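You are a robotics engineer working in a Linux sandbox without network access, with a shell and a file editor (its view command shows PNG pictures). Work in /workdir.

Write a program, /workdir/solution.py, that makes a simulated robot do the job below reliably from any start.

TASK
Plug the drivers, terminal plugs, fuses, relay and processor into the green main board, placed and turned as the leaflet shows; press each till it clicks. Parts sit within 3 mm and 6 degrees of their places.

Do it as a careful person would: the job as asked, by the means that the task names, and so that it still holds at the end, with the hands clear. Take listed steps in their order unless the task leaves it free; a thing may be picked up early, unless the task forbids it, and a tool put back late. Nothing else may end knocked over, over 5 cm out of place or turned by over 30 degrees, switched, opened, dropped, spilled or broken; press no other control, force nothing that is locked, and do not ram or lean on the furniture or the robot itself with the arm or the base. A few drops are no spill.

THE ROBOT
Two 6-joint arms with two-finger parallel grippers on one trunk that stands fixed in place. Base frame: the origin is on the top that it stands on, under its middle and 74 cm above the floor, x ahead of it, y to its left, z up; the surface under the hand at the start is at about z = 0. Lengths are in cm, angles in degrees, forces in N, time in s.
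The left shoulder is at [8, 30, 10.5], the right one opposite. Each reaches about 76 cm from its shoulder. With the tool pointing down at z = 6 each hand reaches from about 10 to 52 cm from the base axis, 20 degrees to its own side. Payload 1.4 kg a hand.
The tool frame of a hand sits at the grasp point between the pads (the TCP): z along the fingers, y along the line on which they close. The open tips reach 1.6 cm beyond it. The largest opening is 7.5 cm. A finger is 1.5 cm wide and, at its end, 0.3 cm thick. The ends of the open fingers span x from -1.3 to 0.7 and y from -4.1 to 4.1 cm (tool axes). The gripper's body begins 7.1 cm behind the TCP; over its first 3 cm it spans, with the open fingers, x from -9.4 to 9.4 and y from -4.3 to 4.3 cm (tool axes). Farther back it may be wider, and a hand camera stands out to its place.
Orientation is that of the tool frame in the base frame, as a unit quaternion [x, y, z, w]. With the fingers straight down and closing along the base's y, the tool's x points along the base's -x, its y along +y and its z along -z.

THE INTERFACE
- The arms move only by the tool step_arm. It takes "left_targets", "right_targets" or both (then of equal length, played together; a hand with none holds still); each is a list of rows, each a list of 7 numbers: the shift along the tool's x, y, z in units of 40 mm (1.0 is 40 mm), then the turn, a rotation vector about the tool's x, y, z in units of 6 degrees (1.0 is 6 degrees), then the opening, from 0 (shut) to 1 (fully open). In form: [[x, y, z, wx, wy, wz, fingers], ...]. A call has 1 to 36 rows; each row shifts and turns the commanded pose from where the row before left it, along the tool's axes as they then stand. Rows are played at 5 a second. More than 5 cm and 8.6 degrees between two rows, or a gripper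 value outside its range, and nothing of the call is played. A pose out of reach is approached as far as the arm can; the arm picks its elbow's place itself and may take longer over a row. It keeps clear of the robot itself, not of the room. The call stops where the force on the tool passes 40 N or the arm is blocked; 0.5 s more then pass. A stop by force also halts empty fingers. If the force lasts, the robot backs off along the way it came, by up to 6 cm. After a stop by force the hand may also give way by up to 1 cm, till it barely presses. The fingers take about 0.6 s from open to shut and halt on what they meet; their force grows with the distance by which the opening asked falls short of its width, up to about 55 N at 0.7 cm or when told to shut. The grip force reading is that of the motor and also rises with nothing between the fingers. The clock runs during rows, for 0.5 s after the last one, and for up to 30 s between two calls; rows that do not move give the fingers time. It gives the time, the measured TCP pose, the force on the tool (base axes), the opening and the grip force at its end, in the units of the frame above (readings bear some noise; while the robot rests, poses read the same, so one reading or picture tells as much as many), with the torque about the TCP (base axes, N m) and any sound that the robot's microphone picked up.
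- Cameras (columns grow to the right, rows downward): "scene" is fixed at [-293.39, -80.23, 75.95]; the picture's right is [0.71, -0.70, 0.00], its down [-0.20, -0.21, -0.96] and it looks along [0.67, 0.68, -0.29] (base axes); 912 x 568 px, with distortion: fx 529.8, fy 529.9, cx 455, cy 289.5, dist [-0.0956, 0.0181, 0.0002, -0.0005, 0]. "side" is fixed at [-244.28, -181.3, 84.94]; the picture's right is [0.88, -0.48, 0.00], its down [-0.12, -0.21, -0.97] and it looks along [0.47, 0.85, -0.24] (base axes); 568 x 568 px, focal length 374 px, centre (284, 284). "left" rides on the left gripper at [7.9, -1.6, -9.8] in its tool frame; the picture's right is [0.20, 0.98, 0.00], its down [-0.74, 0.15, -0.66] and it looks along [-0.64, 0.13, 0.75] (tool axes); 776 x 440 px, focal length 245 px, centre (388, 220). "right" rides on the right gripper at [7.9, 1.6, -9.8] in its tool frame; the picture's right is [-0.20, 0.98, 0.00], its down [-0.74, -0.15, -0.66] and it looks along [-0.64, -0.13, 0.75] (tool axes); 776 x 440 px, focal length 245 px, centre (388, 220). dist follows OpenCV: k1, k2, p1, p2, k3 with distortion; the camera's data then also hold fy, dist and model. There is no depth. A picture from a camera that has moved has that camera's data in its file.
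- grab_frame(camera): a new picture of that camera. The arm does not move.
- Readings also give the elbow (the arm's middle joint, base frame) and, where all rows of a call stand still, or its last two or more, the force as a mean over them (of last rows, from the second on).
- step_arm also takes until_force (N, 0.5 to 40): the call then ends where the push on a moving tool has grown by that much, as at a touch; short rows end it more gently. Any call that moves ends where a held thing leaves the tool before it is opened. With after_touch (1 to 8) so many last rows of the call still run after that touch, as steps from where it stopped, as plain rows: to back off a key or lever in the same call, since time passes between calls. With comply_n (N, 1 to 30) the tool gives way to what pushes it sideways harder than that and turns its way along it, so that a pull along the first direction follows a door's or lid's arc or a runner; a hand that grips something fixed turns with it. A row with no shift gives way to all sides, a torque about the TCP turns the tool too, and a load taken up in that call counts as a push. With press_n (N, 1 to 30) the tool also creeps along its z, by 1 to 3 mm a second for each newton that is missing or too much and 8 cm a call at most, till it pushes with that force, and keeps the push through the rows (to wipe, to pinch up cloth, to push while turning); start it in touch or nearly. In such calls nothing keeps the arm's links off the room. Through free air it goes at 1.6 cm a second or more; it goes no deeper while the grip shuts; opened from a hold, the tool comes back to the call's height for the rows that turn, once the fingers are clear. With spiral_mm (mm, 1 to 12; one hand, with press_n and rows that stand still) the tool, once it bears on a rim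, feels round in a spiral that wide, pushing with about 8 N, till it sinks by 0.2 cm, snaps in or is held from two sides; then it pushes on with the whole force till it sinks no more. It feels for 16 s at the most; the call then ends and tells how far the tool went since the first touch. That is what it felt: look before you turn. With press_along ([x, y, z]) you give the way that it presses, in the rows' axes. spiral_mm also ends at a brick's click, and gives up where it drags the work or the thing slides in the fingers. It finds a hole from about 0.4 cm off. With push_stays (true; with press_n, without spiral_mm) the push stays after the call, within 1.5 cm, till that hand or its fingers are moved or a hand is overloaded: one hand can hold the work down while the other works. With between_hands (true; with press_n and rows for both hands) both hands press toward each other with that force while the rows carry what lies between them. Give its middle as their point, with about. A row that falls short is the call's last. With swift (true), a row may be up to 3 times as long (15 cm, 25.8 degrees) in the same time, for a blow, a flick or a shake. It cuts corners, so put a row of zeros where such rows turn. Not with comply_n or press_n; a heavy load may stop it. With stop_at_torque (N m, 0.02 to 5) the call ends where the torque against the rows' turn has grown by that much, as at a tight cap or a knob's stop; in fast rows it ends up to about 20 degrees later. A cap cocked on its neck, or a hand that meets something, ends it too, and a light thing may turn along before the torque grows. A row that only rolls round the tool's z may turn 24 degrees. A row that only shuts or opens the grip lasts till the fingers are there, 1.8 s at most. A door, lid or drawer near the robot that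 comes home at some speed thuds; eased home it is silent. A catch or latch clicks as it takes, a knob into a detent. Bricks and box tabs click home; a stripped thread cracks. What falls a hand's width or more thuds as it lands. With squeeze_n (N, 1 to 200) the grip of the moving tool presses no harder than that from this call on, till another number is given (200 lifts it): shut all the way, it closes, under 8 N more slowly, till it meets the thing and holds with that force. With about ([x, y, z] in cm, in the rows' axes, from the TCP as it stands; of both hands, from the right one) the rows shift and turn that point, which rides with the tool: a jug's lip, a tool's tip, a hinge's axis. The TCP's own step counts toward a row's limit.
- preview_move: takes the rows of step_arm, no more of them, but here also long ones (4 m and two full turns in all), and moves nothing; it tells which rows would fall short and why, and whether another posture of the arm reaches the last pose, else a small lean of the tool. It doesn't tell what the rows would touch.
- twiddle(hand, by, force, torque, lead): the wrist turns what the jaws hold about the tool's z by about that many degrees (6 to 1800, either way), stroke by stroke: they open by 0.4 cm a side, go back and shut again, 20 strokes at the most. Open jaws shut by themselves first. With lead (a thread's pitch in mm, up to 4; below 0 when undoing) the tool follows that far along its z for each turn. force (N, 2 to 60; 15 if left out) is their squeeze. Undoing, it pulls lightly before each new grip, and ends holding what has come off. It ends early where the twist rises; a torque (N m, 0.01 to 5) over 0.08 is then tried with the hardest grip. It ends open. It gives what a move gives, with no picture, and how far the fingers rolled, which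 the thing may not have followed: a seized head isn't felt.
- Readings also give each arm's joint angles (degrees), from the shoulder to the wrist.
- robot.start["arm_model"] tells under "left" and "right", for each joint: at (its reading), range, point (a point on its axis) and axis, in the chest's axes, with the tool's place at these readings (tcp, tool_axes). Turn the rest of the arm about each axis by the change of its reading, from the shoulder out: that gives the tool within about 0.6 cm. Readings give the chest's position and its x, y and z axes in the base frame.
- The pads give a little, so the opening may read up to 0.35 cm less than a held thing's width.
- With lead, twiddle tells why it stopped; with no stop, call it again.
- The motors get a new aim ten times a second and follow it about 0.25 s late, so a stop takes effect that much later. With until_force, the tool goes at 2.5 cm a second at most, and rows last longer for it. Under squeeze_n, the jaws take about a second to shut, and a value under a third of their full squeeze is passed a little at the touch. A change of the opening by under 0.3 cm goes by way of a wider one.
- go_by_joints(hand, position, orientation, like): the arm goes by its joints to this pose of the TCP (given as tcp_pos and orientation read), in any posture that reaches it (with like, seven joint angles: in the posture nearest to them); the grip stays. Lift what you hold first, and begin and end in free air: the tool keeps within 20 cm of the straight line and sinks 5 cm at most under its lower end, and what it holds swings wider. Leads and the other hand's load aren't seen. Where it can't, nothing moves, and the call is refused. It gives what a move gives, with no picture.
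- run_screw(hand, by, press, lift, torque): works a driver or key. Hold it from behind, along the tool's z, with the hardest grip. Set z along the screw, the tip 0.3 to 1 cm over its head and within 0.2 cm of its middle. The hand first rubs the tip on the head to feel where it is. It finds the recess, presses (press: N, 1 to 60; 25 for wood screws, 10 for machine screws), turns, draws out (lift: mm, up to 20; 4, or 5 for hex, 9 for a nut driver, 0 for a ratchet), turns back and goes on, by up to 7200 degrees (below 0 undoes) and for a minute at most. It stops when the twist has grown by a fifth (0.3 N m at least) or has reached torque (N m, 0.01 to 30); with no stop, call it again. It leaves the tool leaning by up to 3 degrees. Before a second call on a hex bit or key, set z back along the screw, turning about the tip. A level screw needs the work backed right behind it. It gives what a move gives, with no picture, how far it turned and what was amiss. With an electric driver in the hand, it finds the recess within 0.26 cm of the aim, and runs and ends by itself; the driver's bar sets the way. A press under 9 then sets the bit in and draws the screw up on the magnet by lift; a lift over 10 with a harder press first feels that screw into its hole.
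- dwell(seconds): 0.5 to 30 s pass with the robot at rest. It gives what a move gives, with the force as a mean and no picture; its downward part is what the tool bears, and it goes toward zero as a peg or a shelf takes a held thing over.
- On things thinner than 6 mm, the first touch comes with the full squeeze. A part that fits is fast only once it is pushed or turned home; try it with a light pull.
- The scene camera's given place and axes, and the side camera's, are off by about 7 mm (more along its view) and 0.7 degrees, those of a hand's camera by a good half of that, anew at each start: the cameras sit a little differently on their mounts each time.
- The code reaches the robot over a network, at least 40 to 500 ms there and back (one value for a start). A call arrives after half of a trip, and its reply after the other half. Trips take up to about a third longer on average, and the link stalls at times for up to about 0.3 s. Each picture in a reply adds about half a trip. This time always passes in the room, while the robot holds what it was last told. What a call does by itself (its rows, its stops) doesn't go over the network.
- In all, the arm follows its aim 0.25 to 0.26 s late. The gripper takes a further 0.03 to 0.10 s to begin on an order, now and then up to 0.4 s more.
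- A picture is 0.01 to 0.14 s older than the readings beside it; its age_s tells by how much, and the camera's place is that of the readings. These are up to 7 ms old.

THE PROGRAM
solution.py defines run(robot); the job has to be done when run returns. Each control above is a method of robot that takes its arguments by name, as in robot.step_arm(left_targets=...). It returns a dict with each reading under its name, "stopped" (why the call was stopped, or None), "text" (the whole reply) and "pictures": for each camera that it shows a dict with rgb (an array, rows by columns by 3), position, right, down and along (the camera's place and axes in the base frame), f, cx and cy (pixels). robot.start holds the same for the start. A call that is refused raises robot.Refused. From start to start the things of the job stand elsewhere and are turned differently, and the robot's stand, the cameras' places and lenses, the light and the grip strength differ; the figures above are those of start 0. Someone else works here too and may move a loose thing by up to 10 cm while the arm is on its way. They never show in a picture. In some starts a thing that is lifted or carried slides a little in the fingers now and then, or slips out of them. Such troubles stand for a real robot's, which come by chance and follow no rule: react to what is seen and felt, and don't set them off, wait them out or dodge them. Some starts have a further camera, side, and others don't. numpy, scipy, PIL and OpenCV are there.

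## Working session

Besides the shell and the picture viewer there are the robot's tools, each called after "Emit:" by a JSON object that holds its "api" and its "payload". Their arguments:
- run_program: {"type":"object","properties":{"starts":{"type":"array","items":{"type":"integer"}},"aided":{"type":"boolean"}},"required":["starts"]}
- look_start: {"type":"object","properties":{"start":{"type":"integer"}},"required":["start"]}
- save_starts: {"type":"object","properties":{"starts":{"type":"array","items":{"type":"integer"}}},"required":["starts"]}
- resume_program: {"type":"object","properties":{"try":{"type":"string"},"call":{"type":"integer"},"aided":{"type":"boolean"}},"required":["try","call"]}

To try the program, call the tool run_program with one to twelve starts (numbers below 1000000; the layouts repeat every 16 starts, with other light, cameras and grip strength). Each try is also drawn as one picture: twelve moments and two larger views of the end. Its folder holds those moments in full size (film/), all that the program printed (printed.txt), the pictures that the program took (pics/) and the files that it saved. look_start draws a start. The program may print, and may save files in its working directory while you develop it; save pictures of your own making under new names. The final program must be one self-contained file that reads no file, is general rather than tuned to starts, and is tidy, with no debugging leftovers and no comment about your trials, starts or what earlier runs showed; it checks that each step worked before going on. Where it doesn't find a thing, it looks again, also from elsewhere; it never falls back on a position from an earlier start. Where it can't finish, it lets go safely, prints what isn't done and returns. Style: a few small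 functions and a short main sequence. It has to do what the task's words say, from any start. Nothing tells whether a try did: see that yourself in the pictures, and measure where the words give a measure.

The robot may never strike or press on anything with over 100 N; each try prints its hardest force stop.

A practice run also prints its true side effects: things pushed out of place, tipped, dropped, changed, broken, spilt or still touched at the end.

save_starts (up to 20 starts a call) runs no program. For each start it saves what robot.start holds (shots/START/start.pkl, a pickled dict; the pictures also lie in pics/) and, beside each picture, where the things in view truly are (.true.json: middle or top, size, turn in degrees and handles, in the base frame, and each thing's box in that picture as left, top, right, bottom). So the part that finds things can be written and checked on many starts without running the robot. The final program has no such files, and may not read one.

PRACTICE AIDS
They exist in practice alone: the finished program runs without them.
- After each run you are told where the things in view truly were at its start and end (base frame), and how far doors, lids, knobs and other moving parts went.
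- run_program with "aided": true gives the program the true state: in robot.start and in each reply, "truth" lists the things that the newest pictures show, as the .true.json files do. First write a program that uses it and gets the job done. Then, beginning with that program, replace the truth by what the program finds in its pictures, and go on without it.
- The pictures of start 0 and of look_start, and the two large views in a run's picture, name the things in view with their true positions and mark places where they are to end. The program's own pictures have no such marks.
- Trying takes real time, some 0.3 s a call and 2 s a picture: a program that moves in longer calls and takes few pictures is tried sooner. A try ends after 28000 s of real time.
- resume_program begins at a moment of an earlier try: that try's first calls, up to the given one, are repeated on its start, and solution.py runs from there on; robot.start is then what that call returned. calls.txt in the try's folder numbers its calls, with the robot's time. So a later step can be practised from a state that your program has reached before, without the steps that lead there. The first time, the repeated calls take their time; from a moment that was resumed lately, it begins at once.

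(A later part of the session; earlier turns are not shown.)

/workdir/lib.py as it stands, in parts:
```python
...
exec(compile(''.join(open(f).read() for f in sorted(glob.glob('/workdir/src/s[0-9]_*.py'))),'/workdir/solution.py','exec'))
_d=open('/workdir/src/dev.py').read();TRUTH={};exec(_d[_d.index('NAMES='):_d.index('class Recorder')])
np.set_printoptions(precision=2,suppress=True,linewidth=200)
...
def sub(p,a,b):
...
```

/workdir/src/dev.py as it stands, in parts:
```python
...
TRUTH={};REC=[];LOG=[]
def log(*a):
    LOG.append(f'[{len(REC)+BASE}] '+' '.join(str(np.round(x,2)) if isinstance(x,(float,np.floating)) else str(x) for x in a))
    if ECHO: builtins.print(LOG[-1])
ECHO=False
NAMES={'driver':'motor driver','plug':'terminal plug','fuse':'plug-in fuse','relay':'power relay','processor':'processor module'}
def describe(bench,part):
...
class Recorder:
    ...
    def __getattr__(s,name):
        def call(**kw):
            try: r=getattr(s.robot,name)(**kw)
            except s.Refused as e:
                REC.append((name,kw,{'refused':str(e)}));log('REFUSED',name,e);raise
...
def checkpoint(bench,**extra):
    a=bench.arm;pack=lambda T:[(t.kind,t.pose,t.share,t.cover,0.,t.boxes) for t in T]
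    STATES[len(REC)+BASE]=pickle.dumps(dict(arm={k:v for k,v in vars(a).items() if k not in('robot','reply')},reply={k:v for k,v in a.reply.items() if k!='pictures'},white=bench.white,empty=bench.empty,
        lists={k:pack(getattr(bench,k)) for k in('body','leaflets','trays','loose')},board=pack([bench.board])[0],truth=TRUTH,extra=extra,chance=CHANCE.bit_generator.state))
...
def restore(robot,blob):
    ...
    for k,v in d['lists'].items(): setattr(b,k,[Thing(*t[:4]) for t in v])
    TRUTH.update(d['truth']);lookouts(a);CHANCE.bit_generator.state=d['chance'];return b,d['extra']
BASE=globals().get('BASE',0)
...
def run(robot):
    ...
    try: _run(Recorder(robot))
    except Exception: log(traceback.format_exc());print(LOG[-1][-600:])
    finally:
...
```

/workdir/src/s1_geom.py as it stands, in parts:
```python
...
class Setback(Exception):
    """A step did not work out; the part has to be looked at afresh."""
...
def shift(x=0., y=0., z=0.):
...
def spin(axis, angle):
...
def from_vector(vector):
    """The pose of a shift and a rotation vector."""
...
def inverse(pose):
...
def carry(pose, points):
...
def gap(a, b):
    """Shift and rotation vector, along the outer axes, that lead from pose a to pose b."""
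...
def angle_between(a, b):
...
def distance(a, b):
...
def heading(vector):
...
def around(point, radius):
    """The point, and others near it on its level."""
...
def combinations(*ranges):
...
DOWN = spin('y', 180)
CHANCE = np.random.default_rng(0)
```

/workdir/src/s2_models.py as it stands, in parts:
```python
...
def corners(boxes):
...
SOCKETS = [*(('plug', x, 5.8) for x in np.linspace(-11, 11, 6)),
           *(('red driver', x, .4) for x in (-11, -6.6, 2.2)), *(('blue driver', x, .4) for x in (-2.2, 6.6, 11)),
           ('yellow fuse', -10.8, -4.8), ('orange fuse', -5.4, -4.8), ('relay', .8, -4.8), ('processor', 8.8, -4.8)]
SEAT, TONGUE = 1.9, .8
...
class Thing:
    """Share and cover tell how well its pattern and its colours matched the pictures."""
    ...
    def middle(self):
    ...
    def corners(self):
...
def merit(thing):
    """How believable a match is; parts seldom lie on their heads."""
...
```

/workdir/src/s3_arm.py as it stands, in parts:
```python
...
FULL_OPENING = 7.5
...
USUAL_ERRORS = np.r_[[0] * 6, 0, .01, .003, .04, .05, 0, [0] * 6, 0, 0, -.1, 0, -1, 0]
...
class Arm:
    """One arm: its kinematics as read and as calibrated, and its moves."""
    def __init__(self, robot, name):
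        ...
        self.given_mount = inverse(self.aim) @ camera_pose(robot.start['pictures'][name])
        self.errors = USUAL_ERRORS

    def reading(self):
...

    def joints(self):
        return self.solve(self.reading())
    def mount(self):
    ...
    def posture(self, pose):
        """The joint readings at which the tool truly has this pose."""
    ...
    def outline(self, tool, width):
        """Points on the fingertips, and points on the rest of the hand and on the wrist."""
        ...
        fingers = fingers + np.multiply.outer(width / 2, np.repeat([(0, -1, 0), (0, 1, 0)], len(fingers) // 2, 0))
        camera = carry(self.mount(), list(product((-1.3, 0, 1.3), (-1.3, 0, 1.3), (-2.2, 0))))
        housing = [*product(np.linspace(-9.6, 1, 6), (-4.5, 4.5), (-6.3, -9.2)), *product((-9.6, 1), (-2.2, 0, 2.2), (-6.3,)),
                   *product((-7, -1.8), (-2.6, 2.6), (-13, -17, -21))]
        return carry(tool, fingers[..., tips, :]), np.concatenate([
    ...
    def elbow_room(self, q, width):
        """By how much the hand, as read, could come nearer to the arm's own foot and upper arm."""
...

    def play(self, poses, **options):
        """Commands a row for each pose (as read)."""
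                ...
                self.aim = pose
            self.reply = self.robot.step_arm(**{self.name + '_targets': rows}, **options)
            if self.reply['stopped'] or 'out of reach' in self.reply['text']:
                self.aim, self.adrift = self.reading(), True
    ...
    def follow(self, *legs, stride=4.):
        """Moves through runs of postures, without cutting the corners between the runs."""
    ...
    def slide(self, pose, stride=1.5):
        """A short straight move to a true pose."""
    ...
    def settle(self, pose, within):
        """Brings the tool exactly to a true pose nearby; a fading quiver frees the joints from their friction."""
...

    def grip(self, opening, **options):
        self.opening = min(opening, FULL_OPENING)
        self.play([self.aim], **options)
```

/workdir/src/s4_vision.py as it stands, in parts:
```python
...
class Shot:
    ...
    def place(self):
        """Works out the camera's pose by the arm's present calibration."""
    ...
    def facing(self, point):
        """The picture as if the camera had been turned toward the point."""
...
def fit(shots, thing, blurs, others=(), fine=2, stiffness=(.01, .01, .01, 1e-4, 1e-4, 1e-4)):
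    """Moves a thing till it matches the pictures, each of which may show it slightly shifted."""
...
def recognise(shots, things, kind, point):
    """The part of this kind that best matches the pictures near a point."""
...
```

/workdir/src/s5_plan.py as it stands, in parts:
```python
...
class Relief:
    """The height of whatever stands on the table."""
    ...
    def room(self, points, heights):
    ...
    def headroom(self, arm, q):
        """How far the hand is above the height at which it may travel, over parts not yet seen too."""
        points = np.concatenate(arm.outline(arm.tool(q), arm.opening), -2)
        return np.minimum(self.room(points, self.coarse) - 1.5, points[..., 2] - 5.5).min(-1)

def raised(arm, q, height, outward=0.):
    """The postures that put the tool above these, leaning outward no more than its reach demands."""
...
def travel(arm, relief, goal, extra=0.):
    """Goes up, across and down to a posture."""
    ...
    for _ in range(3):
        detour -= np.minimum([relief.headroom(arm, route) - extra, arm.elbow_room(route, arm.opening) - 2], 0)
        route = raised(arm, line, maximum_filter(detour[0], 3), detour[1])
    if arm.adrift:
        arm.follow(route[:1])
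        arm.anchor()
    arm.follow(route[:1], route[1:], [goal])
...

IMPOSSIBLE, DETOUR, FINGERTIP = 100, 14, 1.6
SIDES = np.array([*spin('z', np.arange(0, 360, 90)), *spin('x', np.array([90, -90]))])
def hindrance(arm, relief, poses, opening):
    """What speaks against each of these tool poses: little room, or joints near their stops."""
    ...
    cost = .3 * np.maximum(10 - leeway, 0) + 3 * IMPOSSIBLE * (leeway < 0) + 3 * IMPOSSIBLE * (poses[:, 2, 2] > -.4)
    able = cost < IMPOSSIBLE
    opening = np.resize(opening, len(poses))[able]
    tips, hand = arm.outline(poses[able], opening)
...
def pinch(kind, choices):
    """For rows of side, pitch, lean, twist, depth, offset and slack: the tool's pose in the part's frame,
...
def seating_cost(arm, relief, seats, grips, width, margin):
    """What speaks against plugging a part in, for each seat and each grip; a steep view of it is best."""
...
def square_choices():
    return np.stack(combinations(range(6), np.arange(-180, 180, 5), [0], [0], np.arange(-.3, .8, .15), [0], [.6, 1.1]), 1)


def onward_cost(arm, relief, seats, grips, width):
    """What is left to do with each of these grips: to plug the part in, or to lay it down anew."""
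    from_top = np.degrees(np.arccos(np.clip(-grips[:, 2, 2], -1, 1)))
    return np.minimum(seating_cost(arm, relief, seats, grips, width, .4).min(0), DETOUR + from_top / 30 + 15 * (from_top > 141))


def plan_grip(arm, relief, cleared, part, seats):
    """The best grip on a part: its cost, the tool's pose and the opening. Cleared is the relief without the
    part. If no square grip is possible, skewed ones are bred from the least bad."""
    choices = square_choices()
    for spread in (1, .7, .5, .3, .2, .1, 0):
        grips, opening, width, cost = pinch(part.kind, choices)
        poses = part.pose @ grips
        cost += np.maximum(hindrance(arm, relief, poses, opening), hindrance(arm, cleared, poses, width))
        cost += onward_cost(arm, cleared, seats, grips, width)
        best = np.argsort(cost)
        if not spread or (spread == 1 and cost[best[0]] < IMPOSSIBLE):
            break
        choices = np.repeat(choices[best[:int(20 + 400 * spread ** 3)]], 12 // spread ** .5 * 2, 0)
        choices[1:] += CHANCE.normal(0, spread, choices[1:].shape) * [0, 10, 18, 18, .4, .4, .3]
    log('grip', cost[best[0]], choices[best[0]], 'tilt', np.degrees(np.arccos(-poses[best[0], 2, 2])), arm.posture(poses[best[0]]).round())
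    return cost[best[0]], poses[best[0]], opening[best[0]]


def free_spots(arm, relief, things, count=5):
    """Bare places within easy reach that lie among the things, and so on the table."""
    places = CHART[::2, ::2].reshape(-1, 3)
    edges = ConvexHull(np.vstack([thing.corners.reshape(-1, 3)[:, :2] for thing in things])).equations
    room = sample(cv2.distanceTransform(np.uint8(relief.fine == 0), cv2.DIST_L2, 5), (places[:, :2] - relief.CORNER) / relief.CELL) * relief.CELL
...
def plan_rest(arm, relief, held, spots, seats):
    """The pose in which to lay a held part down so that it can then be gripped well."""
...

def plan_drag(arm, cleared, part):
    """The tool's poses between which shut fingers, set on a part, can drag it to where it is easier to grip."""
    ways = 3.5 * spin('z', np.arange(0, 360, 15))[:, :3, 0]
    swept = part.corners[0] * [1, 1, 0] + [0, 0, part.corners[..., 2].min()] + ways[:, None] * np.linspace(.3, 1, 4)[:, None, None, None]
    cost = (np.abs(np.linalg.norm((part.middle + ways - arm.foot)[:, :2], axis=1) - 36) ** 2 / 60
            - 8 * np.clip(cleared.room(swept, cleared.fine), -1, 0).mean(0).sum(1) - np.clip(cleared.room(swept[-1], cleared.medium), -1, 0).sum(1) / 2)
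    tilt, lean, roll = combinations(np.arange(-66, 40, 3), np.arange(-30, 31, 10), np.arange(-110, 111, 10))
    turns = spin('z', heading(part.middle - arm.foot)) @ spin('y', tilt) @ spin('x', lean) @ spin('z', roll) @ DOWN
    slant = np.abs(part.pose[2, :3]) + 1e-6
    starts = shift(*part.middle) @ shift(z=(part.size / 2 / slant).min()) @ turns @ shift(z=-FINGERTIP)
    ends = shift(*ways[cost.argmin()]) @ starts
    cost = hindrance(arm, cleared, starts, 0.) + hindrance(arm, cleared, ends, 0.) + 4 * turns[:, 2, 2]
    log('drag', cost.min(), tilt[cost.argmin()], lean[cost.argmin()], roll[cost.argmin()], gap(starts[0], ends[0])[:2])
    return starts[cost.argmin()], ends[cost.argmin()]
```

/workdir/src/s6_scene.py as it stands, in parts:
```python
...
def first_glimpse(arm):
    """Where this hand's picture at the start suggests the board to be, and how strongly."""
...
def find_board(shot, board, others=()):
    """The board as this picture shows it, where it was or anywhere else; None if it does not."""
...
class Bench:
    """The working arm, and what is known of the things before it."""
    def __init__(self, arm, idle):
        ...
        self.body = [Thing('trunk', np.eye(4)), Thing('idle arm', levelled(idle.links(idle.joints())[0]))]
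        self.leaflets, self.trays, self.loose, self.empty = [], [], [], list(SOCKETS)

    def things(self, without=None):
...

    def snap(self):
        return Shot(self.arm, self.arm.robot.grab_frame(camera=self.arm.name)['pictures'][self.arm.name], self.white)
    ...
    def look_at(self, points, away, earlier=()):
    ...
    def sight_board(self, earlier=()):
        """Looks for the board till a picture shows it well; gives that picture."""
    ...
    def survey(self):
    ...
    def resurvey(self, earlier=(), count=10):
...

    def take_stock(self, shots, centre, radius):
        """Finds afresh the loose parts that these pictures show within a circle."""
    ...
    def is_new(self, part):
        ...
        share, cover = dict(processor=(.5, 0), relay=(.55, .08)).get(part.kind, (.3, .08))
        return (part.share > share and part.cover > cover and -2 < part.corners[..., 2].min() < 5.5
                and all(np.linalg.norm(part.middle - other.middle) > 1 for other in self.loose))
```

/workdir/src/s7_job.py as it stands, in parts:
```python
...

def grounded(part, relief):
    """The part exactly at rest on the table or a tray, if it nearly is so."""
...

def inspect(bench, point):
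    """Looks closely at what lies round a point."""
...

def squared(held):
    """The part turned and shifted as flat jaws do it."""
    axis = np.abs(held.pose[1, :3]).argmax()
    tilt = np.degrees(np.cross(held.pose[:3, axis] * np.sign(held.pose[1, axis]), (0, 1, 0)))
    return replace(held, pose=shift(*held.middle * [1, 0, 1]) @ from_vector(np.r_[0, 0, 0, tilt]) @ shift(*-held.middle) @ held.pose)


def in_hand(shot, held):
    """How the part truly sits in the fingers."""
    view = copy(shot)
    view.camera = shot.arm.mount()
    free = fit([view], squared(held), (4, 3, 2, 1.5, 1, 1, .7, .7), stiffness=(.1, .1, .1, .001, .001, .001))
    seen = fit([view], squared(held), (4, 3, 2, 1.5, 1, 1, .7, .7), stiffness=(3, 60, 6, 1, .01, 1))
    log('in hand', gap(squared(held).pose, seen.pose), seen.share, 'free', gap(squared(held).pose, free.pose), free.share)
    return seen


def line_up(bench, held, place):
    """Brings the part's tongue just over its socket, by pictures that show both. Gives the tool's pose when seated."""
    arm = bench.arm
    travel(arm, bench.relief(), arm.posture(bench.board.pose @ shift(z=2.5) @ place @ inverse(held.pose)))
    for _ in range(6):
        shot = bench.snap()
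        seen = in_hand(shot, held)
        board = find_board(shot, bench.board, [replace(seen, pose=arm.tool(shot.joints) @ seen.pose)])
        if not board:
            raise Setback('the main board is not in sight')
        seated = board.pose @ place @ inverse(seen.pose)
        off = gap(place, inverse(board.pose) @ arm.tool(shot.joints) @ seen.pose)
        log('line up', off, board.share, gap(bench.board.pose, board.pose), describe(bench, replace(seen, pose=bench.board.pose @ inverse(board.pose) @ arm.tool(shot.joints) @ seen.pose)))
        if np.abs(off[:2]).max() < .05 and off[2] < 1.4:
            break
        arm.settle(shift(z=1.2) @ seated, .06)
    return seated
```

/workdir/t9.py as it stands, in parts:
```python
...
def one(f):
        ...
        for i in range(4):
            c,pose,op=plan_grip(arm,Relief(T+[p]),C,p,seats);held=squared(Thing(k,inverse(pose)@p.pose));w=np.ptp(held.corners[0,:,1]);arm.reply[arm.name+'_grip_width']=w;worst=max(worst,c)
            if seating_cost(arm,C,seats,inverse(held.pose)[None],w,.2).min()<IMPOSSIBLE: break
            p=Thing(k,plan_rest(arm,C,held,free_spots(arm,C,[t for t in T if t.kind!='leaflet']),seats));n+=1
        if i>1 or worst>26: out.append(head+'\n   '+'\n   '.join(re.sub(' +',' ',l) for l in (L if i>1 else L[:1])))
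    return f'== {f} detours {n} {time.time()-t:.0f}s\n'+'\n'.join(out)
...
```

```bash
cd /workdir && export OMP_NUM_THREADS=1 PYTHONUNBUFFERED=1
cat > e.py <<'EOF'
from lib import sub
p='/workdir/src/s3_arm.py'
sub(p,"list(product((-1.3, 0, 1.3), (-1.3, 0, 1.3), (-2.2, 0)))","list(product((-1.4, 0, 1.4), (-1, 0, 1), (-2.2, 0)))")
sub(p,"[*product(np.linspace(-9.6, 1, 6), (-4.5, 4.5), (-6.3, -9.2)), *product((-9.6, 1), (-2.2, 0, 2.2), (-6.3,)),\n                   *product(",
 "[*product(np.linspace(-9.6, 1, 6), (-4.5, 4.5), (-6.3, -9.2)), *product([1], (-2.2, 0, 2.2), [-6.3]),\n                   *product([-9.5], np.linspace(-4.5, 4.5, 5), [-5.2]), *product(")
sub(p,"        self.errors = USUAL_ERRORS\n","        self.errors, self.held, self.clicks, self.mishaps = USUAL_ERRORS, None, 0, []\n")
sub(p,"            if self.reply['stopped'] or","            self.clicks += 'snap' in self.reply['text'] or 'click' in self.reply['text']\n            if self.reply['stopped'] or")
sub(p,"def play(self, poses, **options):","def play(self, poses):")
sub(p,"rows}, **options)","rows})")
sub(p,"def grip(self, opening, **options):","def grip(self, opening):")
sub(p,"self.play([self.aim], **options)","self.play([self.aim])")
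sub(p,"    def joints(self):","    def push(self):\n        return self.reply[self.name + '_ft_force'][2]\n\n    def joints(self):")
p='/workdir/src/s5_plan.py'
sub(p,"""        points = np.concatenate(arm.outline(arm.tool(q), arm.opening), -2)
""","""        load = [carry(arm.tool(q), arm.held.corners[:3].reshape(-1, 3))] if arm.held else []
        points = np.concatenate([*arm.outline(arm.tool(q), max(arm.opening, arm.width())), *load], -2)
""")
sub(p,"arm.elbow_room(route, arm.opening) - 2]","arm.elbow_room(route, max(arm.opening, arm.width())) - 2]")
sub(p,"    able = cost < IMPOSSIBLE\n    opening","    for mishap in arm.mishaps:\n        cost += 12 * np.exp(-angle_between(poses, mishap) / 25) * (distance(poses, mishap) < 7)\n    able = cost < IMPOSSIBLE\n    opening")
sub(p,"IMPOSSIBLE, DETOUR, FINGERTIP = 100, 14, 1.6","IMPOSSIBLE, RISKY, DETOUR, FINGERTIP = 100, 24, 14, 1.6")
sub(p,"np.arange(-180, 180, 5), [0], [0], np.arange(-.3, .8, .15)","np.arange(-180, 180, 3), [0], [0], np.arange(-.3, .8, .15)")
s=open(p).read()
a=s.index('def onward_cost');b=s.index('def free_spots')
s=s[:a]+'''def onward_cost(arm, relief, seats, grips, width):
    """What is left to do with each of these grips: to plug the part in, to stand it up, or to turn it further."""
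    from_top = np.degrees(np.arccos(np.clip(-grips[:, 2, 2], -1, 1)))
    hand = np.array([(-9.5, 0, -5.2), carry(arm.mount(), [(0, -1, -2.2)])[0]])
    unfit_to_stand = carry(grips, hand)[..., 2].min(1) < .25
    return np.minimum(seating_cost(arm, relief, seats, grips, width, .4).min(0),
                      DETOUR * (1 + unfit_to_stand + (from_top > 141)) + from_top / 30)


def plan_grip(arm, relief, cleared, part, seats):
    """The best grip on a part: its whole cost, its risk, the tool's pose and the opening. Cleared is the relief
    without the part. If no square grip will do, skewed ones are bred from the least bad."""
    choices = square_choices()
    for spread in (1, .7, .5, .3, .2, .1, 0):
        grips, opening, width, risk = pinch(part.kind, choices)
        poses = part.pose @ grips
        risk += np.maximum(hindrance(arm, relief, poses, opening), hindrance(arm, cleared, poses, width))
        cost = risk + onward_cost(arm, cleared, seats, grips, width) + 3 * DETOUR * (risk > RISKY)
        ranked = np.argsort(cost)
        best = ranked[0]
        if not spread or (spread == 1 and risk[best] < RISKY):
            log('grip', cost[best], risk[best], choices[best], 'tilt', np.degrees(np.arccos(-poses[best, 2, 2])), arm.posture(poses[best]).round())
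            return cost[best], risk[best], poses[best], opening[best]
        choices = np.repeat(choices[ranked[:int(20 + 200 * spread ** 3)]], int(24 / spread ** .5), 0)
        choices[1:] += CHANCE.normal(0, spread, choices[1:].shape) * [0, 10, 18, 18, .4, .4, .3]


'''+s[b:s.index('def plan_drag')]+'''def plan_drag(arm, cleared, part):
    """The tool's poses between which shut fingers, behind a part or on it, drag it to where it is easier to grip."""
    ways, floor = spin('z', np.arange(0, 360, 15))[:, :3, 0], part.corners[..., 2].min()
    swept = part.corners[0] * [1, 1, 0] + [0, 0, floor] + ways[:, None] * np.arange(1, 4.)[:, None, None, None]
    way = ways[np.argmin((np.linalg.norm((part.middle + 3 * ways - arm.foot)[:, :2], axis=1) - 36) ** 2 / 60
                         - 8 * np.clip(cleared.room(swept, cleared.fine), -1, 0).mean(0).sum(1)
                         - np.clip(cleared.room(swept[-1], cleared.medium), -1, 0).sum(1) / 2)]
    on_top = part.middle + [0, 0, (part.size / 2 / (np.abs(part.pose[2, :3]) + 1e-6)).min() - .3]
    behind = np.r_[part.middle[:2], floor + .45] + way * (((part.corners - part.middle) @ way).min() - 1)
    tilt, lean, roll = combinations(np.arange(-66, 40, 3), np.arange(-30, 31, 10), np.arange(-110, 111, 10))
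    turns = spin('z', heading(part.middle - arm.foot)) @ spin('y', tilt) @ spin('x', lean) @ spin('z', roll) @ DOWN
    starts = np.vstack([shift(*tip) @ turns @ shift(z=-FINGERTIP) for tip in (behind, on_top)])
    cost = (hindrance(arm, cleared, starts, 0.) + hindrance(arm, cleared, shift(*4 * way) @ starts, 0.) + 4 * starts[:, 2, 2]
            + np.r_[hindrance(arm, Relief([part]), starts[:len(turns)], 0.) / 10, np.full(len(turns), 20)])
    log('drag', cost.min(), 'on top', cost.argmin() // len(turns), arm.posture(starts[cost.argmin()]).round(), way)
    return starts[cost.argmin()], shift(*4 * way) @ starts[cost.argmin()]
'''
open(p,'w').write(s)
p='/workdir/src/s6_scene.py'
sub(p,"self.leaflets, self.trays, self.loose, self.empty = [], [], [], list(SOCKETS)","self.leaflets, self.trays, self.loose, self.empty, self.lost_at = [], [], [], list(SOCKETS), None")
sub(p,"    def snap(self):",'''    def seats(self, socket):
        """The poses that a part may have in this socket; drivers and fuses fit either way round."""
        kind, x, y = socket
        return self.board.pose @ shift(x, y, SEAT) @ spin('z', np.array([0, 180] if kind.endswith(('driver', 'fuse')) else [0]))

    def snap(self):''')
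sub(p,"    def take_stock(self",'''    def inspect(self, point, radius, count=2):
        """Looks closely at what lies round a point."""
        shots = []
        for _ in range(count):
            shots.append(self.look_at(around(point, radius / 2), radius + 7, shots))
        self.take_stock(shots, point, radius)

    def take_stock(self''')
sub(p,"""        return (part.share > share and""","""        known = [other.middle for other in self.loose] + [Thing(socket[0], self.seats(socket)[0]).middle for socket in SOCKETS if socket not in self.empty]
        return (part.share > share and""")
sub(p,"np.linalg.norm(part.middle - other.middle) > 1 for other in self.loose","np.linalg.norm(part.middle - middle) > 1 for middle in known")
p='/workdir/src/s7_job.py'
s=open(p).read()
s=s[:s.index('def inspect')]+'''def squared(held):
    """The part turned and shifted as flat jaws do it."""
    axis = np.abs(held.pose[1, :3]).argmax()
    tilt = np.degrees(np.arcsin(np.cross(held.pose[:3, axis] * np.sign(held.pose[1, axis]), (0, 1, 0))))
    return Thing(held.kind, shift(*held.middle * [1, 0, 1]) @ from_vector(np.r_[0, 0, 0, tilt]) @ shift(*-held.middle) @ held.pose)


def in_fingers(shot, held, firmness):
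    """How the part sits in the tool frame. One picture tells little about its distance, so that is kept firmly."""
    view, along_view = copy(shot), spin('y', 38)
    view.camera = along_view @ shot.arm.mount()
    seen = fit([view], Thing(held.kind, along_view @ squared(held).pose), (4, 3, 2, 1.5, 1, 1, .7, .7),
               stiffness=(2, 60, firmness, 1, firmness / 3000, 1))
    return replace(seen, pose=inverse(along_view) @ seen.pose)


def check_hold(bench, shot):
    """Follows the held part if it is new in the fingers, or has slid there."""
    arm, held = bench.arm, bench.arm.held
    seen = in_fingers(shot, held, 40)
    moved = np.linalg.norm(np.cross(seen.middle - held.middle, arm.mount()[:3, 2]))
    log('hold', gap(held.pose, seen.pose), 'moved', moved, 'share', seen.share, 'width', arm.width())
    if held.share and moved < .07 and angle_between(seen.pose, held.pose) < 4 and seen.share > .5 * held.share:
        return
    if held.share or moved > .3 or seen.share < .45:
        tool = arm.tool(shot.joints)
        anew = recognise([shot], bench.things(), held.kind, carry(tool, [held.middle])[0])
        seen = max((in_fingers(shot, start, 8) for start in (seen, replace(anew, pose=inverse(tool) @ anew.pose))),
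                   key=lambda part: part.share - angle_between(part.pose, held.pose) / 1500)
        log('hold anew', gap(held.pose, seen.pose), seen.share)
    arm.held = seen


def lift(arm, height):
    if arm.adrift:
        arm.aim = arm.reading()
    arm.follow(raised(arm, np.tile(arm.joints(), (4, 1)), np.linspace(.25, 1, 4) * height), stride=1.5)


def hover(bench, pose, height=3.5):
    travel(bench.arm, bench.relief(), raised(bench.arm, bench.arm.posture(pose)[None], height)[0])


def lower(arm, pose, height=.3):
    arm.follow(raised(arm, np.tile(arm.posture(pose), (4, 1)), np.array([3, 2, 1, height])), stride=1.)


def last_look(bench, part):
    """The part as the hand sees it from just above."""
    seen = fit([bench.snap().facing(part.middle)], Thing(part.kind, part.pose), (4, 3, 2, 1.5, 1, 1, .7), bench.things(part),
               stiffness=(1, 1, 30, .1, .1, .02))
    log('last look', gap(part.pose, seen.pose), describe(bench, seen))
    if merit(seen) < .4 * merit(part) or distance(seen.pose, part.pose) > 1.2:
        bench.lost_at = part.middle
        raise Setback('the part is no longer where it was')
    return seen


def pick(bench, part, pose, opening):
    arm = bench.arm
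    arm.opening = opening
    hover(bench, pose)
    seen = last_look(bench, part)
    pose = shift(*(seen.middle - part.middle)) @ pose
    lower(arm, pose)
    arm.settle(pose, .15)
    log('at grip', gap(pose, arm.tool()))
    if distance(pose, arm.tool()) > .7:
        raise Setback('something is in the way of the fingers')
    arm.held = squared(Thing(part.kind, inverse(arm.tool()) @ seen.pose))
    bench.loose.remove(part)
    arm.grip(0)
    lift(arm, 5)
    if arm.width() < EMPTY:
        raise Setback('the fingers missed the part')
    check_hold(bench, bench.snap())


def drag(bench, part):
    arm = bench.arm
    start, end = plan_drag(arm, bench.relief(part), part)
    arm.opening = 0
    hover(bench, start)
    lower(arm, start, 0)
    arm.slide(end, .5)
    lift(arm, 4)
    part.pose = shift(*gap(start, end)[:3] / 2) @ part.pose


def search(bench, kind):
    """Looks for a part that has gone astray: where it was lost, all over the table, then closely on the board."""
    def missing():
        return len(bench.loose) < len(bench.empty)

    if bench.lost_at is not None:
        bench.inspect(np.r_[bench.lost_at[:2], 1.5], 13, 3)
        bench.lost_at = None
    if not any(part.kind == kind for part in bench.loose):
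        bench.resurvey([bench.sight_board()])
        for x in (-9, 0, 9):
            if missing():
                bench.inspect(carry(bench.board.pose, [(x, 0, 2)])[0], 11)


def fetch(bench, socket):
    """Takes the handiest part for a socket, or else drags it to a better place."""
    def plan(part):
        cleared = bench.relief(part)
        part.pose = grounded(part, cleared).pose
        return plan_grip(bench.arm, bench.relief(), cleared, part, bench.seats(socket))

    def suitable():
        parts = [part for part in bench.loose if part.kind == socket[0]]
        if not parts:
            raise Setback(f'no {socket[0]} is in sight')
        return parts

    bench.arm.opening = FULL_OPENING
    search(bench, socket[0])
    bench.lost_at = min(suitable(), key=lambda part: plan(part)[0]).middle
    bench.inspect(bench.lost_at, 7)
    part = min(suitable(), key=lambda part: np.linalg.norm(part.middle - bench.lost_at))
    if np.linalg.norm(part.middle - bench.lost_at) > 5:
        raise Setback('the part is no longer where it was')
    bench.lost_at = None
    _, risk, pose, opening = plan(part)
    if risk > RISKY:
        drag(bench, part)
    else:
        pick(bench, part, pose, opening)


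def let_go(arm, slack):
    arm.grip(arm.width() + slack)
    arm.held = None
    lift(arm, 4)


def lay_down(bench, socket):
    arm, relief = bench.arm, bench.relief()
    pose = plan_rest(arm, relief, arm.held, free_spots(arm, relief, bench.things()), bench.seats(socket))
    hover(bench, pose @ inverse(arm.held.pose))
    planned = arm.held
    check_hold(bench, bench.snap())
    if angle_between(planned.pose, arm.held.pose) > 8:
        raise Setback('the part has turned in the fingers')
    part, target = Thing(arm.held.kind, pose), pose @ inverse(arm.held.pose)
    lower(arm, target, .5)
    arm.settle(shift(z=.1) @ target, .3)
    let_go(arm, 2)
    bench.loose.append(part)
    log('laid', describe(bench, part))


# ---------------------------------------------------------------- plugging a part in

def best_seat(bench, socket):
    """The pose, in the board's frame, in which the held part can be plugged in; None if there is none."""
    arm, seats = bench.arm, bench.seats(socket)
    cost = seating_cost(arm, bench.relief(), seats, inverse(arm.held.pose)[None], arm.width(), .15)[:, 0]
    square = any(-.25 < width - arm.width() < .5 for width in np.ptp(arm.held.corners[[0, 2 % len(arm.held.boxes)], :, 1], axis=1))
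    log('seat', cost, square)
    return inverse(bench.board.pose) @ seats[cost.argmin()] if square and cost.min() < 30 else None


def sight_socket(bench, place):
    """From one picture of both: the tool's pose with the part seated, and how far the part is from its seat."""
    arm, shot = bench.arm, bench.snap()
    check_hold(bench, shot)
    part = replace(arm.held, pose=arm.tool(shot.joints) @ arm.held.pose)
    board = find_board(shot, bench.board, [part])
    if not board or distance(board.pose @ place, bench.board.pose @ place) > 1.5:
        bench.sight_board()
        raise Setback('the main board has moved')
    log('sight', gap(place, inverse(board.pose) @ part.pose), board.share, describe(bench, replace(part, pose=bench.board.pose @ inverse(board.pose) @ part.pose)).split('|')[-1])
    return board.pose @ place @ inverse(arm.held.pose), gap(board.pose @ place, part.pose)[:3]


def line_up(bench, place):
    """Brings the part's tongue just over its socket."""
    seated, off = sight_socket(bench, place)
    for _ in range(3):
        bench.arm.settle(shift(z=TONGUE + .45) @ seated, .12)
        seated, off = sight_socket(bench, place)
        if np.linalg.norm(off[:2]) < .15:
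            break
    return seated, off


def press(arm, off, radius):
    """Sets the tongue on the socket, circles till it has found the mouth, and presses till the part clicks."""
    clicks, touching = arm.clicks, shift(*([0, 0, .25] - off)) @ arm.aim
    radii = np.r_[np.linspace(.3, radius, int(18 * radius)), .4, 0]
    arm.play([*shift(z=[.7, .35, 0]) @ touching, *shift(*radii * spin('z', 52 * np.arange(len(radii)))[:, :2, 0].T) @ touching])
    for depth in np.arange(0, 7, 1.2):
        if arm.clicks == clicks and arm.push() < 24:
            arm.play(shift(z=-depth - np.array([.4, .8, 1.2])) @ touching)
            log('press', depth + 1.2, arm.push())
    return arm.clicks > clicks


def plug_in(bench, socket, place):
    arm = bench.arm
    hover(bench, bench.board.pose @ place @ inverse(arm.held.pose))
    for radius in (.8, 1.1, 1.3):
        seated, off = line_up(bench, place)
        clicked = press(arm, off, radius)
        home = sight_socket(bench, place)[1][2] < (.45 if clicked else .15)
        arm.slide(seated, 2)
        if home:
            let_go(arm, 1.2)
            return check_seat(bench, socket)
        lift(arm, 1.5)
    raise Setback('the part does not click')


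def check_seat(bench, socket):
    """Counts a socket as filled if pictures from above show the part in it, turned the right way."""
    kind, x, y = socket
    bench.arm.opening, shots, votes = FULL_OPENING, [], 0
    turns = spin('z', np.arange(0, 360 // len(bench.seats(socket)), 90 if kind == 'relay' else 180))
    part = Thing(kind, bench.seats(socket)[0])
    bench.loose.append(part)
    for _ in range(3):
        shots.append(bench.look_at(around(part.middle, 2), 13, shots))
        board = find_board(shots[-1], bench.board, [part]) or bench.board
        seat = board.pose @ shift(x, y, SEAT)
        fits = [fit([shots[-1].facing(part.middle)], Thing(kind, seat @ turn), (1.5, 1, .7, .7), [board], stiffness=(20, 20, 20, .1, .1, .1)) for turn in turns]
        log('check', [(round(f.share, 2), round(f.cover, 2)) for f in fits], gap(seat, fits[0].pose), describe(bench, part).split('|')[-1])
        votes += np.array([seen.share * (distance(seen.pose, seat) < .3) for seen in fits])
        if votes[0] > max([.3 * len(shots), *(votes[1:] + .03 * (3 - len(shots)))]):
            bench.loose.remove(part)
            bench.empty.remove(socket)
            bench.board.boxes = np.vstack([bench.board.boxes, part.boxes + [x, y, SEAT, x, y, SEAT, 0]])
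            return
    part.pose = part.pose @ turns[votes.argmax()]
    raise Setback('the part does not sit right')


# ---------------------------------------------------------------- the job

def recover(bench):
    """Notes where a step failed and whether the part is still in the fingers."""
    arm = bench.arm
    arm.mishaps.append(arm.tool())
    if arm.held:
        arm.grip(0)
        if arm.width() < EMPTY:
            arm.held, bench.lost_at = None, arm.tool()[:3, 3]


def fill(bench, socket):
    """Works on one socket till its part is in, or too many steps have failed."""
    arm, setbacks, shaken = bench.arm, 0, False
    arm.mishaps = []
    for _ in range(24):
        try:
            log(checkpoint(bench), socket)
            if shaken:
                shaken = False
                recover(bench)
            if not arm.held:
                fetch(bench, socket)
            elif arm.held.kind == socket[0] and (place := best_seat(bench, socket)) is not None:
                plug_in(bench, socket, place)
            else:
                lay_down(bench, socket)
        except (Setback, arm.robot.Refused) as setback:
            log('SETBACK', setback)
            shaken = True
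        if socket not in bench.empty:
            return


def assemble(bench):
    for _ in range(2):
        for socket in list(bench.empty):
            fill(bench, socket)
    print('Not done:', bench.empty, bench.arm.reply['t'])


def run(robot):
    idle, arm = sorted((Arm(robot, name) for name in ('left', 'right')), key=lambda arm: first_glimpse(arm)[1])
    idle.follow(raised(idle, idle.joints()[None], 0, min(0, 21 - np.linalg.norm((idle.aim[:3, 3] - idle.foot)[:2]))))
    bench = Bench(arm, idle)
    bench.survey()
    assemble(bench)
'''
s=s.replace("def grounded","EMPTY = .3\n\n\ndef grounded").replace("    if arm.adrift:\n        arm.aim = arm.reading()\n","")
open(p,'w').write(s)
p='/workdir/src/dev.py'
sub(p,"if k not in('robot','reply')},","if k not in('robot','reply','held')},held=pack([a.held])[0] if a.held else None,lost=bench.lost_at,")
sub(p,"    TRUTH.update(d['truth'])","    a.held=Thing(*d['held'][:4]) if d.get('held') else None;b.lost_at=d.get('lost');vars(a).setdefault('clicks',0);vars(a).setdefault('mishaps',[])\n    TRUTH.update(d['truth'])")
sub(p,"    if ECHO: builtins.print(LOG[-1])","    open('log.txt','a').write(LOG[-1]+'\\n')")
sub(p,"        def call(**kw):\n","        def call(**kw):\n            if time.time()-T0>LIMIT: raise TimeoutError('dev limit')\n")
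sub(p,"ECHO=False","T0=time.time();LIMIT=globals().get('LIMIT',4200)")
sub('/workdir/t9.py',"c,pose,op=plan_grip","_,c,pose,op=plan_grip")
sub('/workdir/t9.py',"            if seating_cost","            if c>RISKY:\n                a,b=plan_drag(arm,C,p);p.pose=shift(*gap(a,b)[:3]*.6)@p.pose;continue\n            if seating_cost")
sub('/workdir/t9.py',"worst>26","worst>16")
sub('/workdir/t9.py',".min()<IMPOSSIBLE",".min()<30")
EOF
python3 e.py; python3 t9.py
```

```text
== runs/010_start0/scene.pkl detours 4 22s
red driver r 71.4 upz 1.0
   grip 198.5 140.7 [ 2. -49. -23.5 9.4 -0.6 0.3 0.8] tilt 53.0 [ -7. 75. 23. 32. 85. -31.]
   drag 19.4 on top 1 [ -6. 67. 40. 27. 80. -99.] [0. 1. 0.]
   grip 234.8 176.7 [ 5. 66. -26.7 26.4 0.1 -1. 0.8] tilt 63.3 [-17. 74. 36. 11. 70. 54.]
   drag 19.0 on top 1 [ -7. 70. 35. 30. 111. 102.] [-0.5 -0.9 0. ]
   grip 36.4 20.6 [ 2. -51.2 -19.7 -10.5 -0.2 -0.3 1.1] tilt 53.8 [-10. 74. 24. 32. 78. -12.]
== runs/010_start12/scene.pkl detours 4 21s
red driver r 7.0 upz 1.0
   grip 21.4 20.9 [ 2. 20. 3.6 4.4 0.1 0.3 1. ] tilt 20.3 [-40. -11. 143. 66. 89. 23.]
orange fuse r 26.3 upz 0.0
   grip 52.9 21.9 [ 5. -51. 0. 0. -0.3 0. 0.6] tilt 51.0 [ 36. -26. 158. 7. 55. -36.]
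== runs/010_start13/scene.pkl detours 5 23s
plug r 42.5 upz 0.0
   grip 20.2 3.2 [ 4. 159. 0. 0. 0.6 0. 1.1] tilt 21.0 [-14. 34. 84. 58. 70. -74.]
   rest 20.5 up [0. 1. 0.] [29.6 5.6] [ 57. 27. 96. 38. 83. -15.]
   grip 16.7 1.3 [ 1. 42. 0. 0. 0.1 0. 1.1] tilt 48.0 [ 73. 34. 91. 55. 137. 89.]
   rest 3.1 up [0. 0. 1.] [28. 6.] [ 80. 39. 92. 55. 131. -82.]
   grip 1.3 0.5 [0. 0. 0. 0. 0.4 0. 1.1] tilt 0.0 [ 60. 47. 61. 74. 89. -13.]
== runs/010_start4/scene.pkl detours 5 23s
plug r 58.1 upz 0.1
   grip 35.9 4.1 [ 3. -114. 0. 0. 0. 0. 1.1] tilt 29.9 [-27. 58. 42. 47. 87. 7.]
   rest 20.5 up [0. 1. 0.] [ 8.7 12. ] [ 84. 36. 78. 66. 68. -100.]
   grip 16.5 1.1 [ 1. 42. 0. 0. 0.1 0. 1.1] tilt 48.0 [103. 43. 74. 74. 139. 105.]
   rest 2.9 up [0. 0. 1.] [ 0. 12.] [77. 45. 79. 64. 51. 70.]
   grip 1.1 0.5 [1. 3. 0. 0. 0.4 0. 1.1] tilt 3.0 [91. 35. 80. 62. 89. 87.]
== runs/010_start6/scene.pkl detours 5 23s
plug r 44.3 upz 0.0
   grip 20.2 3.2 [ 4. 174. 0. 0. 0.6 0. 1.1] tilt 6.0 [-32. 43. 67. 63. 96. 59.]
   rest 20.3 up [0. 1. 0.] [29.6 8.6] [ 61. 47. 60. 64. 88. -11.]
   grip 16.5 1.2 [ 1. 39. 0. 0. 0.1 0. 1.1] tilt 51.0 [ 75. 40. 79. 57. 141. 93.]
   rest 1.7 up [0. 0. 1.] [28. 9.] [ 80. 43. 80. 57. 128. -81.]
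   grip 1.0 0.5 [1. 3. 0. 0. 0.4 0. 1.1] tilt 3.0 [ 67. 39. 73. 64. 92. -95.]
== runs/010_start7/scene.pkl detours 3 17s
yellow fuse r 58.2 upz 0.2
   grip 38.2 21.7 [ 4. -32.2 13.6 12.7 0.1 -0.2 0.9] tilt 27.1 [ 4. 63. 34. 52. 83. -21.]
== runs/011_start1/scene.pkl detours 3 16s

== runs/011_start11/scene.pkl detours 8 35s
orange fuse r 40.4 upz 0.1
   grip 34.4 17.4 [ 4. -6. 0. 0. 0. 0. 1.1] tilt 11.4 [39. 25. 96. 46. 95. 65.]
relay r 53.8 upz 0.0
   grip 20.2 3.2 [ 4. -21. 0. 0. 0.6 0. 1.1] tilt 21.0 [ -0. 58. 41. 61. 103. 28.]
   rest 19.6 up [ 0. -1. 0.] [30.9 4.5] [ 55. 25. 96. 37. 85. -18.]
   grip 17.3 2.0 [ 3. 39. 0. 0. -0.3 0. 1.1] tilt 51.0 [ 73. 31. 93. 52. 143. 87.]
   rest 0.6 up [0. 0. 1.] [29. 5.] [ 77. 46. 74. 71. 129. -68.]
   grip 0.6 0.2 [ 3. 18. 0. 0. 0.6 0. 1.1] tilt 18.0 [ 70. 38. 79. 64. 110. -79.]
== runs/011_start5/scene.pkl detours 4 22s
plug r 26.6 upz 0.1
   grip 40.0 8.4 [ 3. -108. 0. 0. -0.2 0. 1.1] tilt 34.3 [ 54. -23. 152. 19. 84. -55.]
   rest 20.6 up [0. 1. 0.] [38.2 48.8] [-30. 26. 94. 65. 108. 106.]
   grip 16.6 1.2 [ 1. 42. 0. 0. 0.1 0. 1.1] tilt 48.0 [-49. 27. 101. 57. 43. -96.]
   rest 3.0 up [0. 0. 1.] [37. 50.] [-55. 44. 84. 74. 54. 59.]
   grip 1.2 0.5 [1. 3. 0. 0. 0.4 0. 1.1] tilt 3.0 [-41. 26. 95. 60. 88. 80.]
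== runs/011_start8/scene.pkl detours 1 8s

== runs/012_start2/scene.pkl detours 5 25s
plug r 21.8 upz 0.0
   grip 20.2 3.2 [5. 9. 0. 0. 0.6 0. 1.1] tilt 9.0 [ 64. -2. 134. 50. 98. -73.]
   rest 22.5 up [0. 1. 0.] [29.7 43. ] [ -15. -2. 134. 45. 99. -103.]
   grip 17.3 1.9 [ 1. 42. 0. 0. 0.1 0. 1.1] tilt 48.0 [-48. -24. 157. 10. 57. -35.]
   rest 3.3 up [0. 0. 1.] [44. 47.] [-45. 47. 78. 67. 50. 73.]
   grip 1.4 0.5 [ 1. -3. 0. 0. 0.4 0. 1.1] tilt 3.0 [-29. 34. 81. 64. 94. 94.]
plug r 36.8 upz 0.1
   grip 22.6 5.6 [ 5. -75. 0. 0. -0.3 0. 1.1] tilt 15.1 [ 41. 17. 109. 46. 76. 89.]
   rest 20.5 up [-1. 0. 0.] [31.7 43. ] [ -9. 1. 130. 46. 105. -97.]
   grip 16.5 1.1 [ 2. 42. 0. 0. 0.1 0. 1.1] tilt 48.0 [-44. -21. 155. 6. 60. -31.]
   rest 3.0 up [0. 0. 1.] [30. 43.] [-63. 7. 139. 35. 49. 89.]
   grip 1.2 0.5 [1. 3. 0. 0. 0.4 0. 1.1] tilt 3.0 [-33. 16. 110. 57. 89. 29.]
yellow fuse r 65.2 upz -0.0
   grip 192.8 135.2 [ 1. 45.8 15.9 9. -0.3 0.3 1. ] tilt 46.5 [ -5. 62. 44. 30. 112. 31.]
== runs/012_start3/scene.pkl detours 4 20s

== runs/012_start9/scene.pkl detours 5 27s
plug r 28.4 upz -0.0
   grip 32.1 1.4 [ 1. 81. 0. 0. 0. 0. 1.1] tilt 9.0 [-40. 7. 119. 42. 96. 41.]
   rest 20.5 up [0. 1. 0.] [29.6 8.6] [59. 42. 67. 62. 97. 76.]
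   grip 16.7 1.3 [ 1. 42. 0. 0. 0.1 0. 1.1] tilt 48.0 [ 74. 39. 79. 54. 137. 91.]
   rest 3.0 up [0. 0. 1.] [28. 9.] [ 80. 44. 79. 55. 130. -81.]
   grip 1.1 0.5 [1. 3. 0. 0. 0.4 0. 1.1] tilt 3.0 [ 67. 39. 73. 62. 91. -96.]
```

```bash
cd /workdir && cat > exp/order.py <<'EOF'


LIMIT=1500
def assemble(bench):
    for i in (12,14,15,13,6,9,0,1,7,10):
        fill(bench,SOCKETS[i])
EOF
sed -i 's/print(LOG\[-1\]\[-600:\])/print(LOG[-1][-30:] if "dev limit" in LOG[-1] else LOG[-1][-400:])/' src/dev.py
./build.py exp/order.py
```

```text
1514 lines
```

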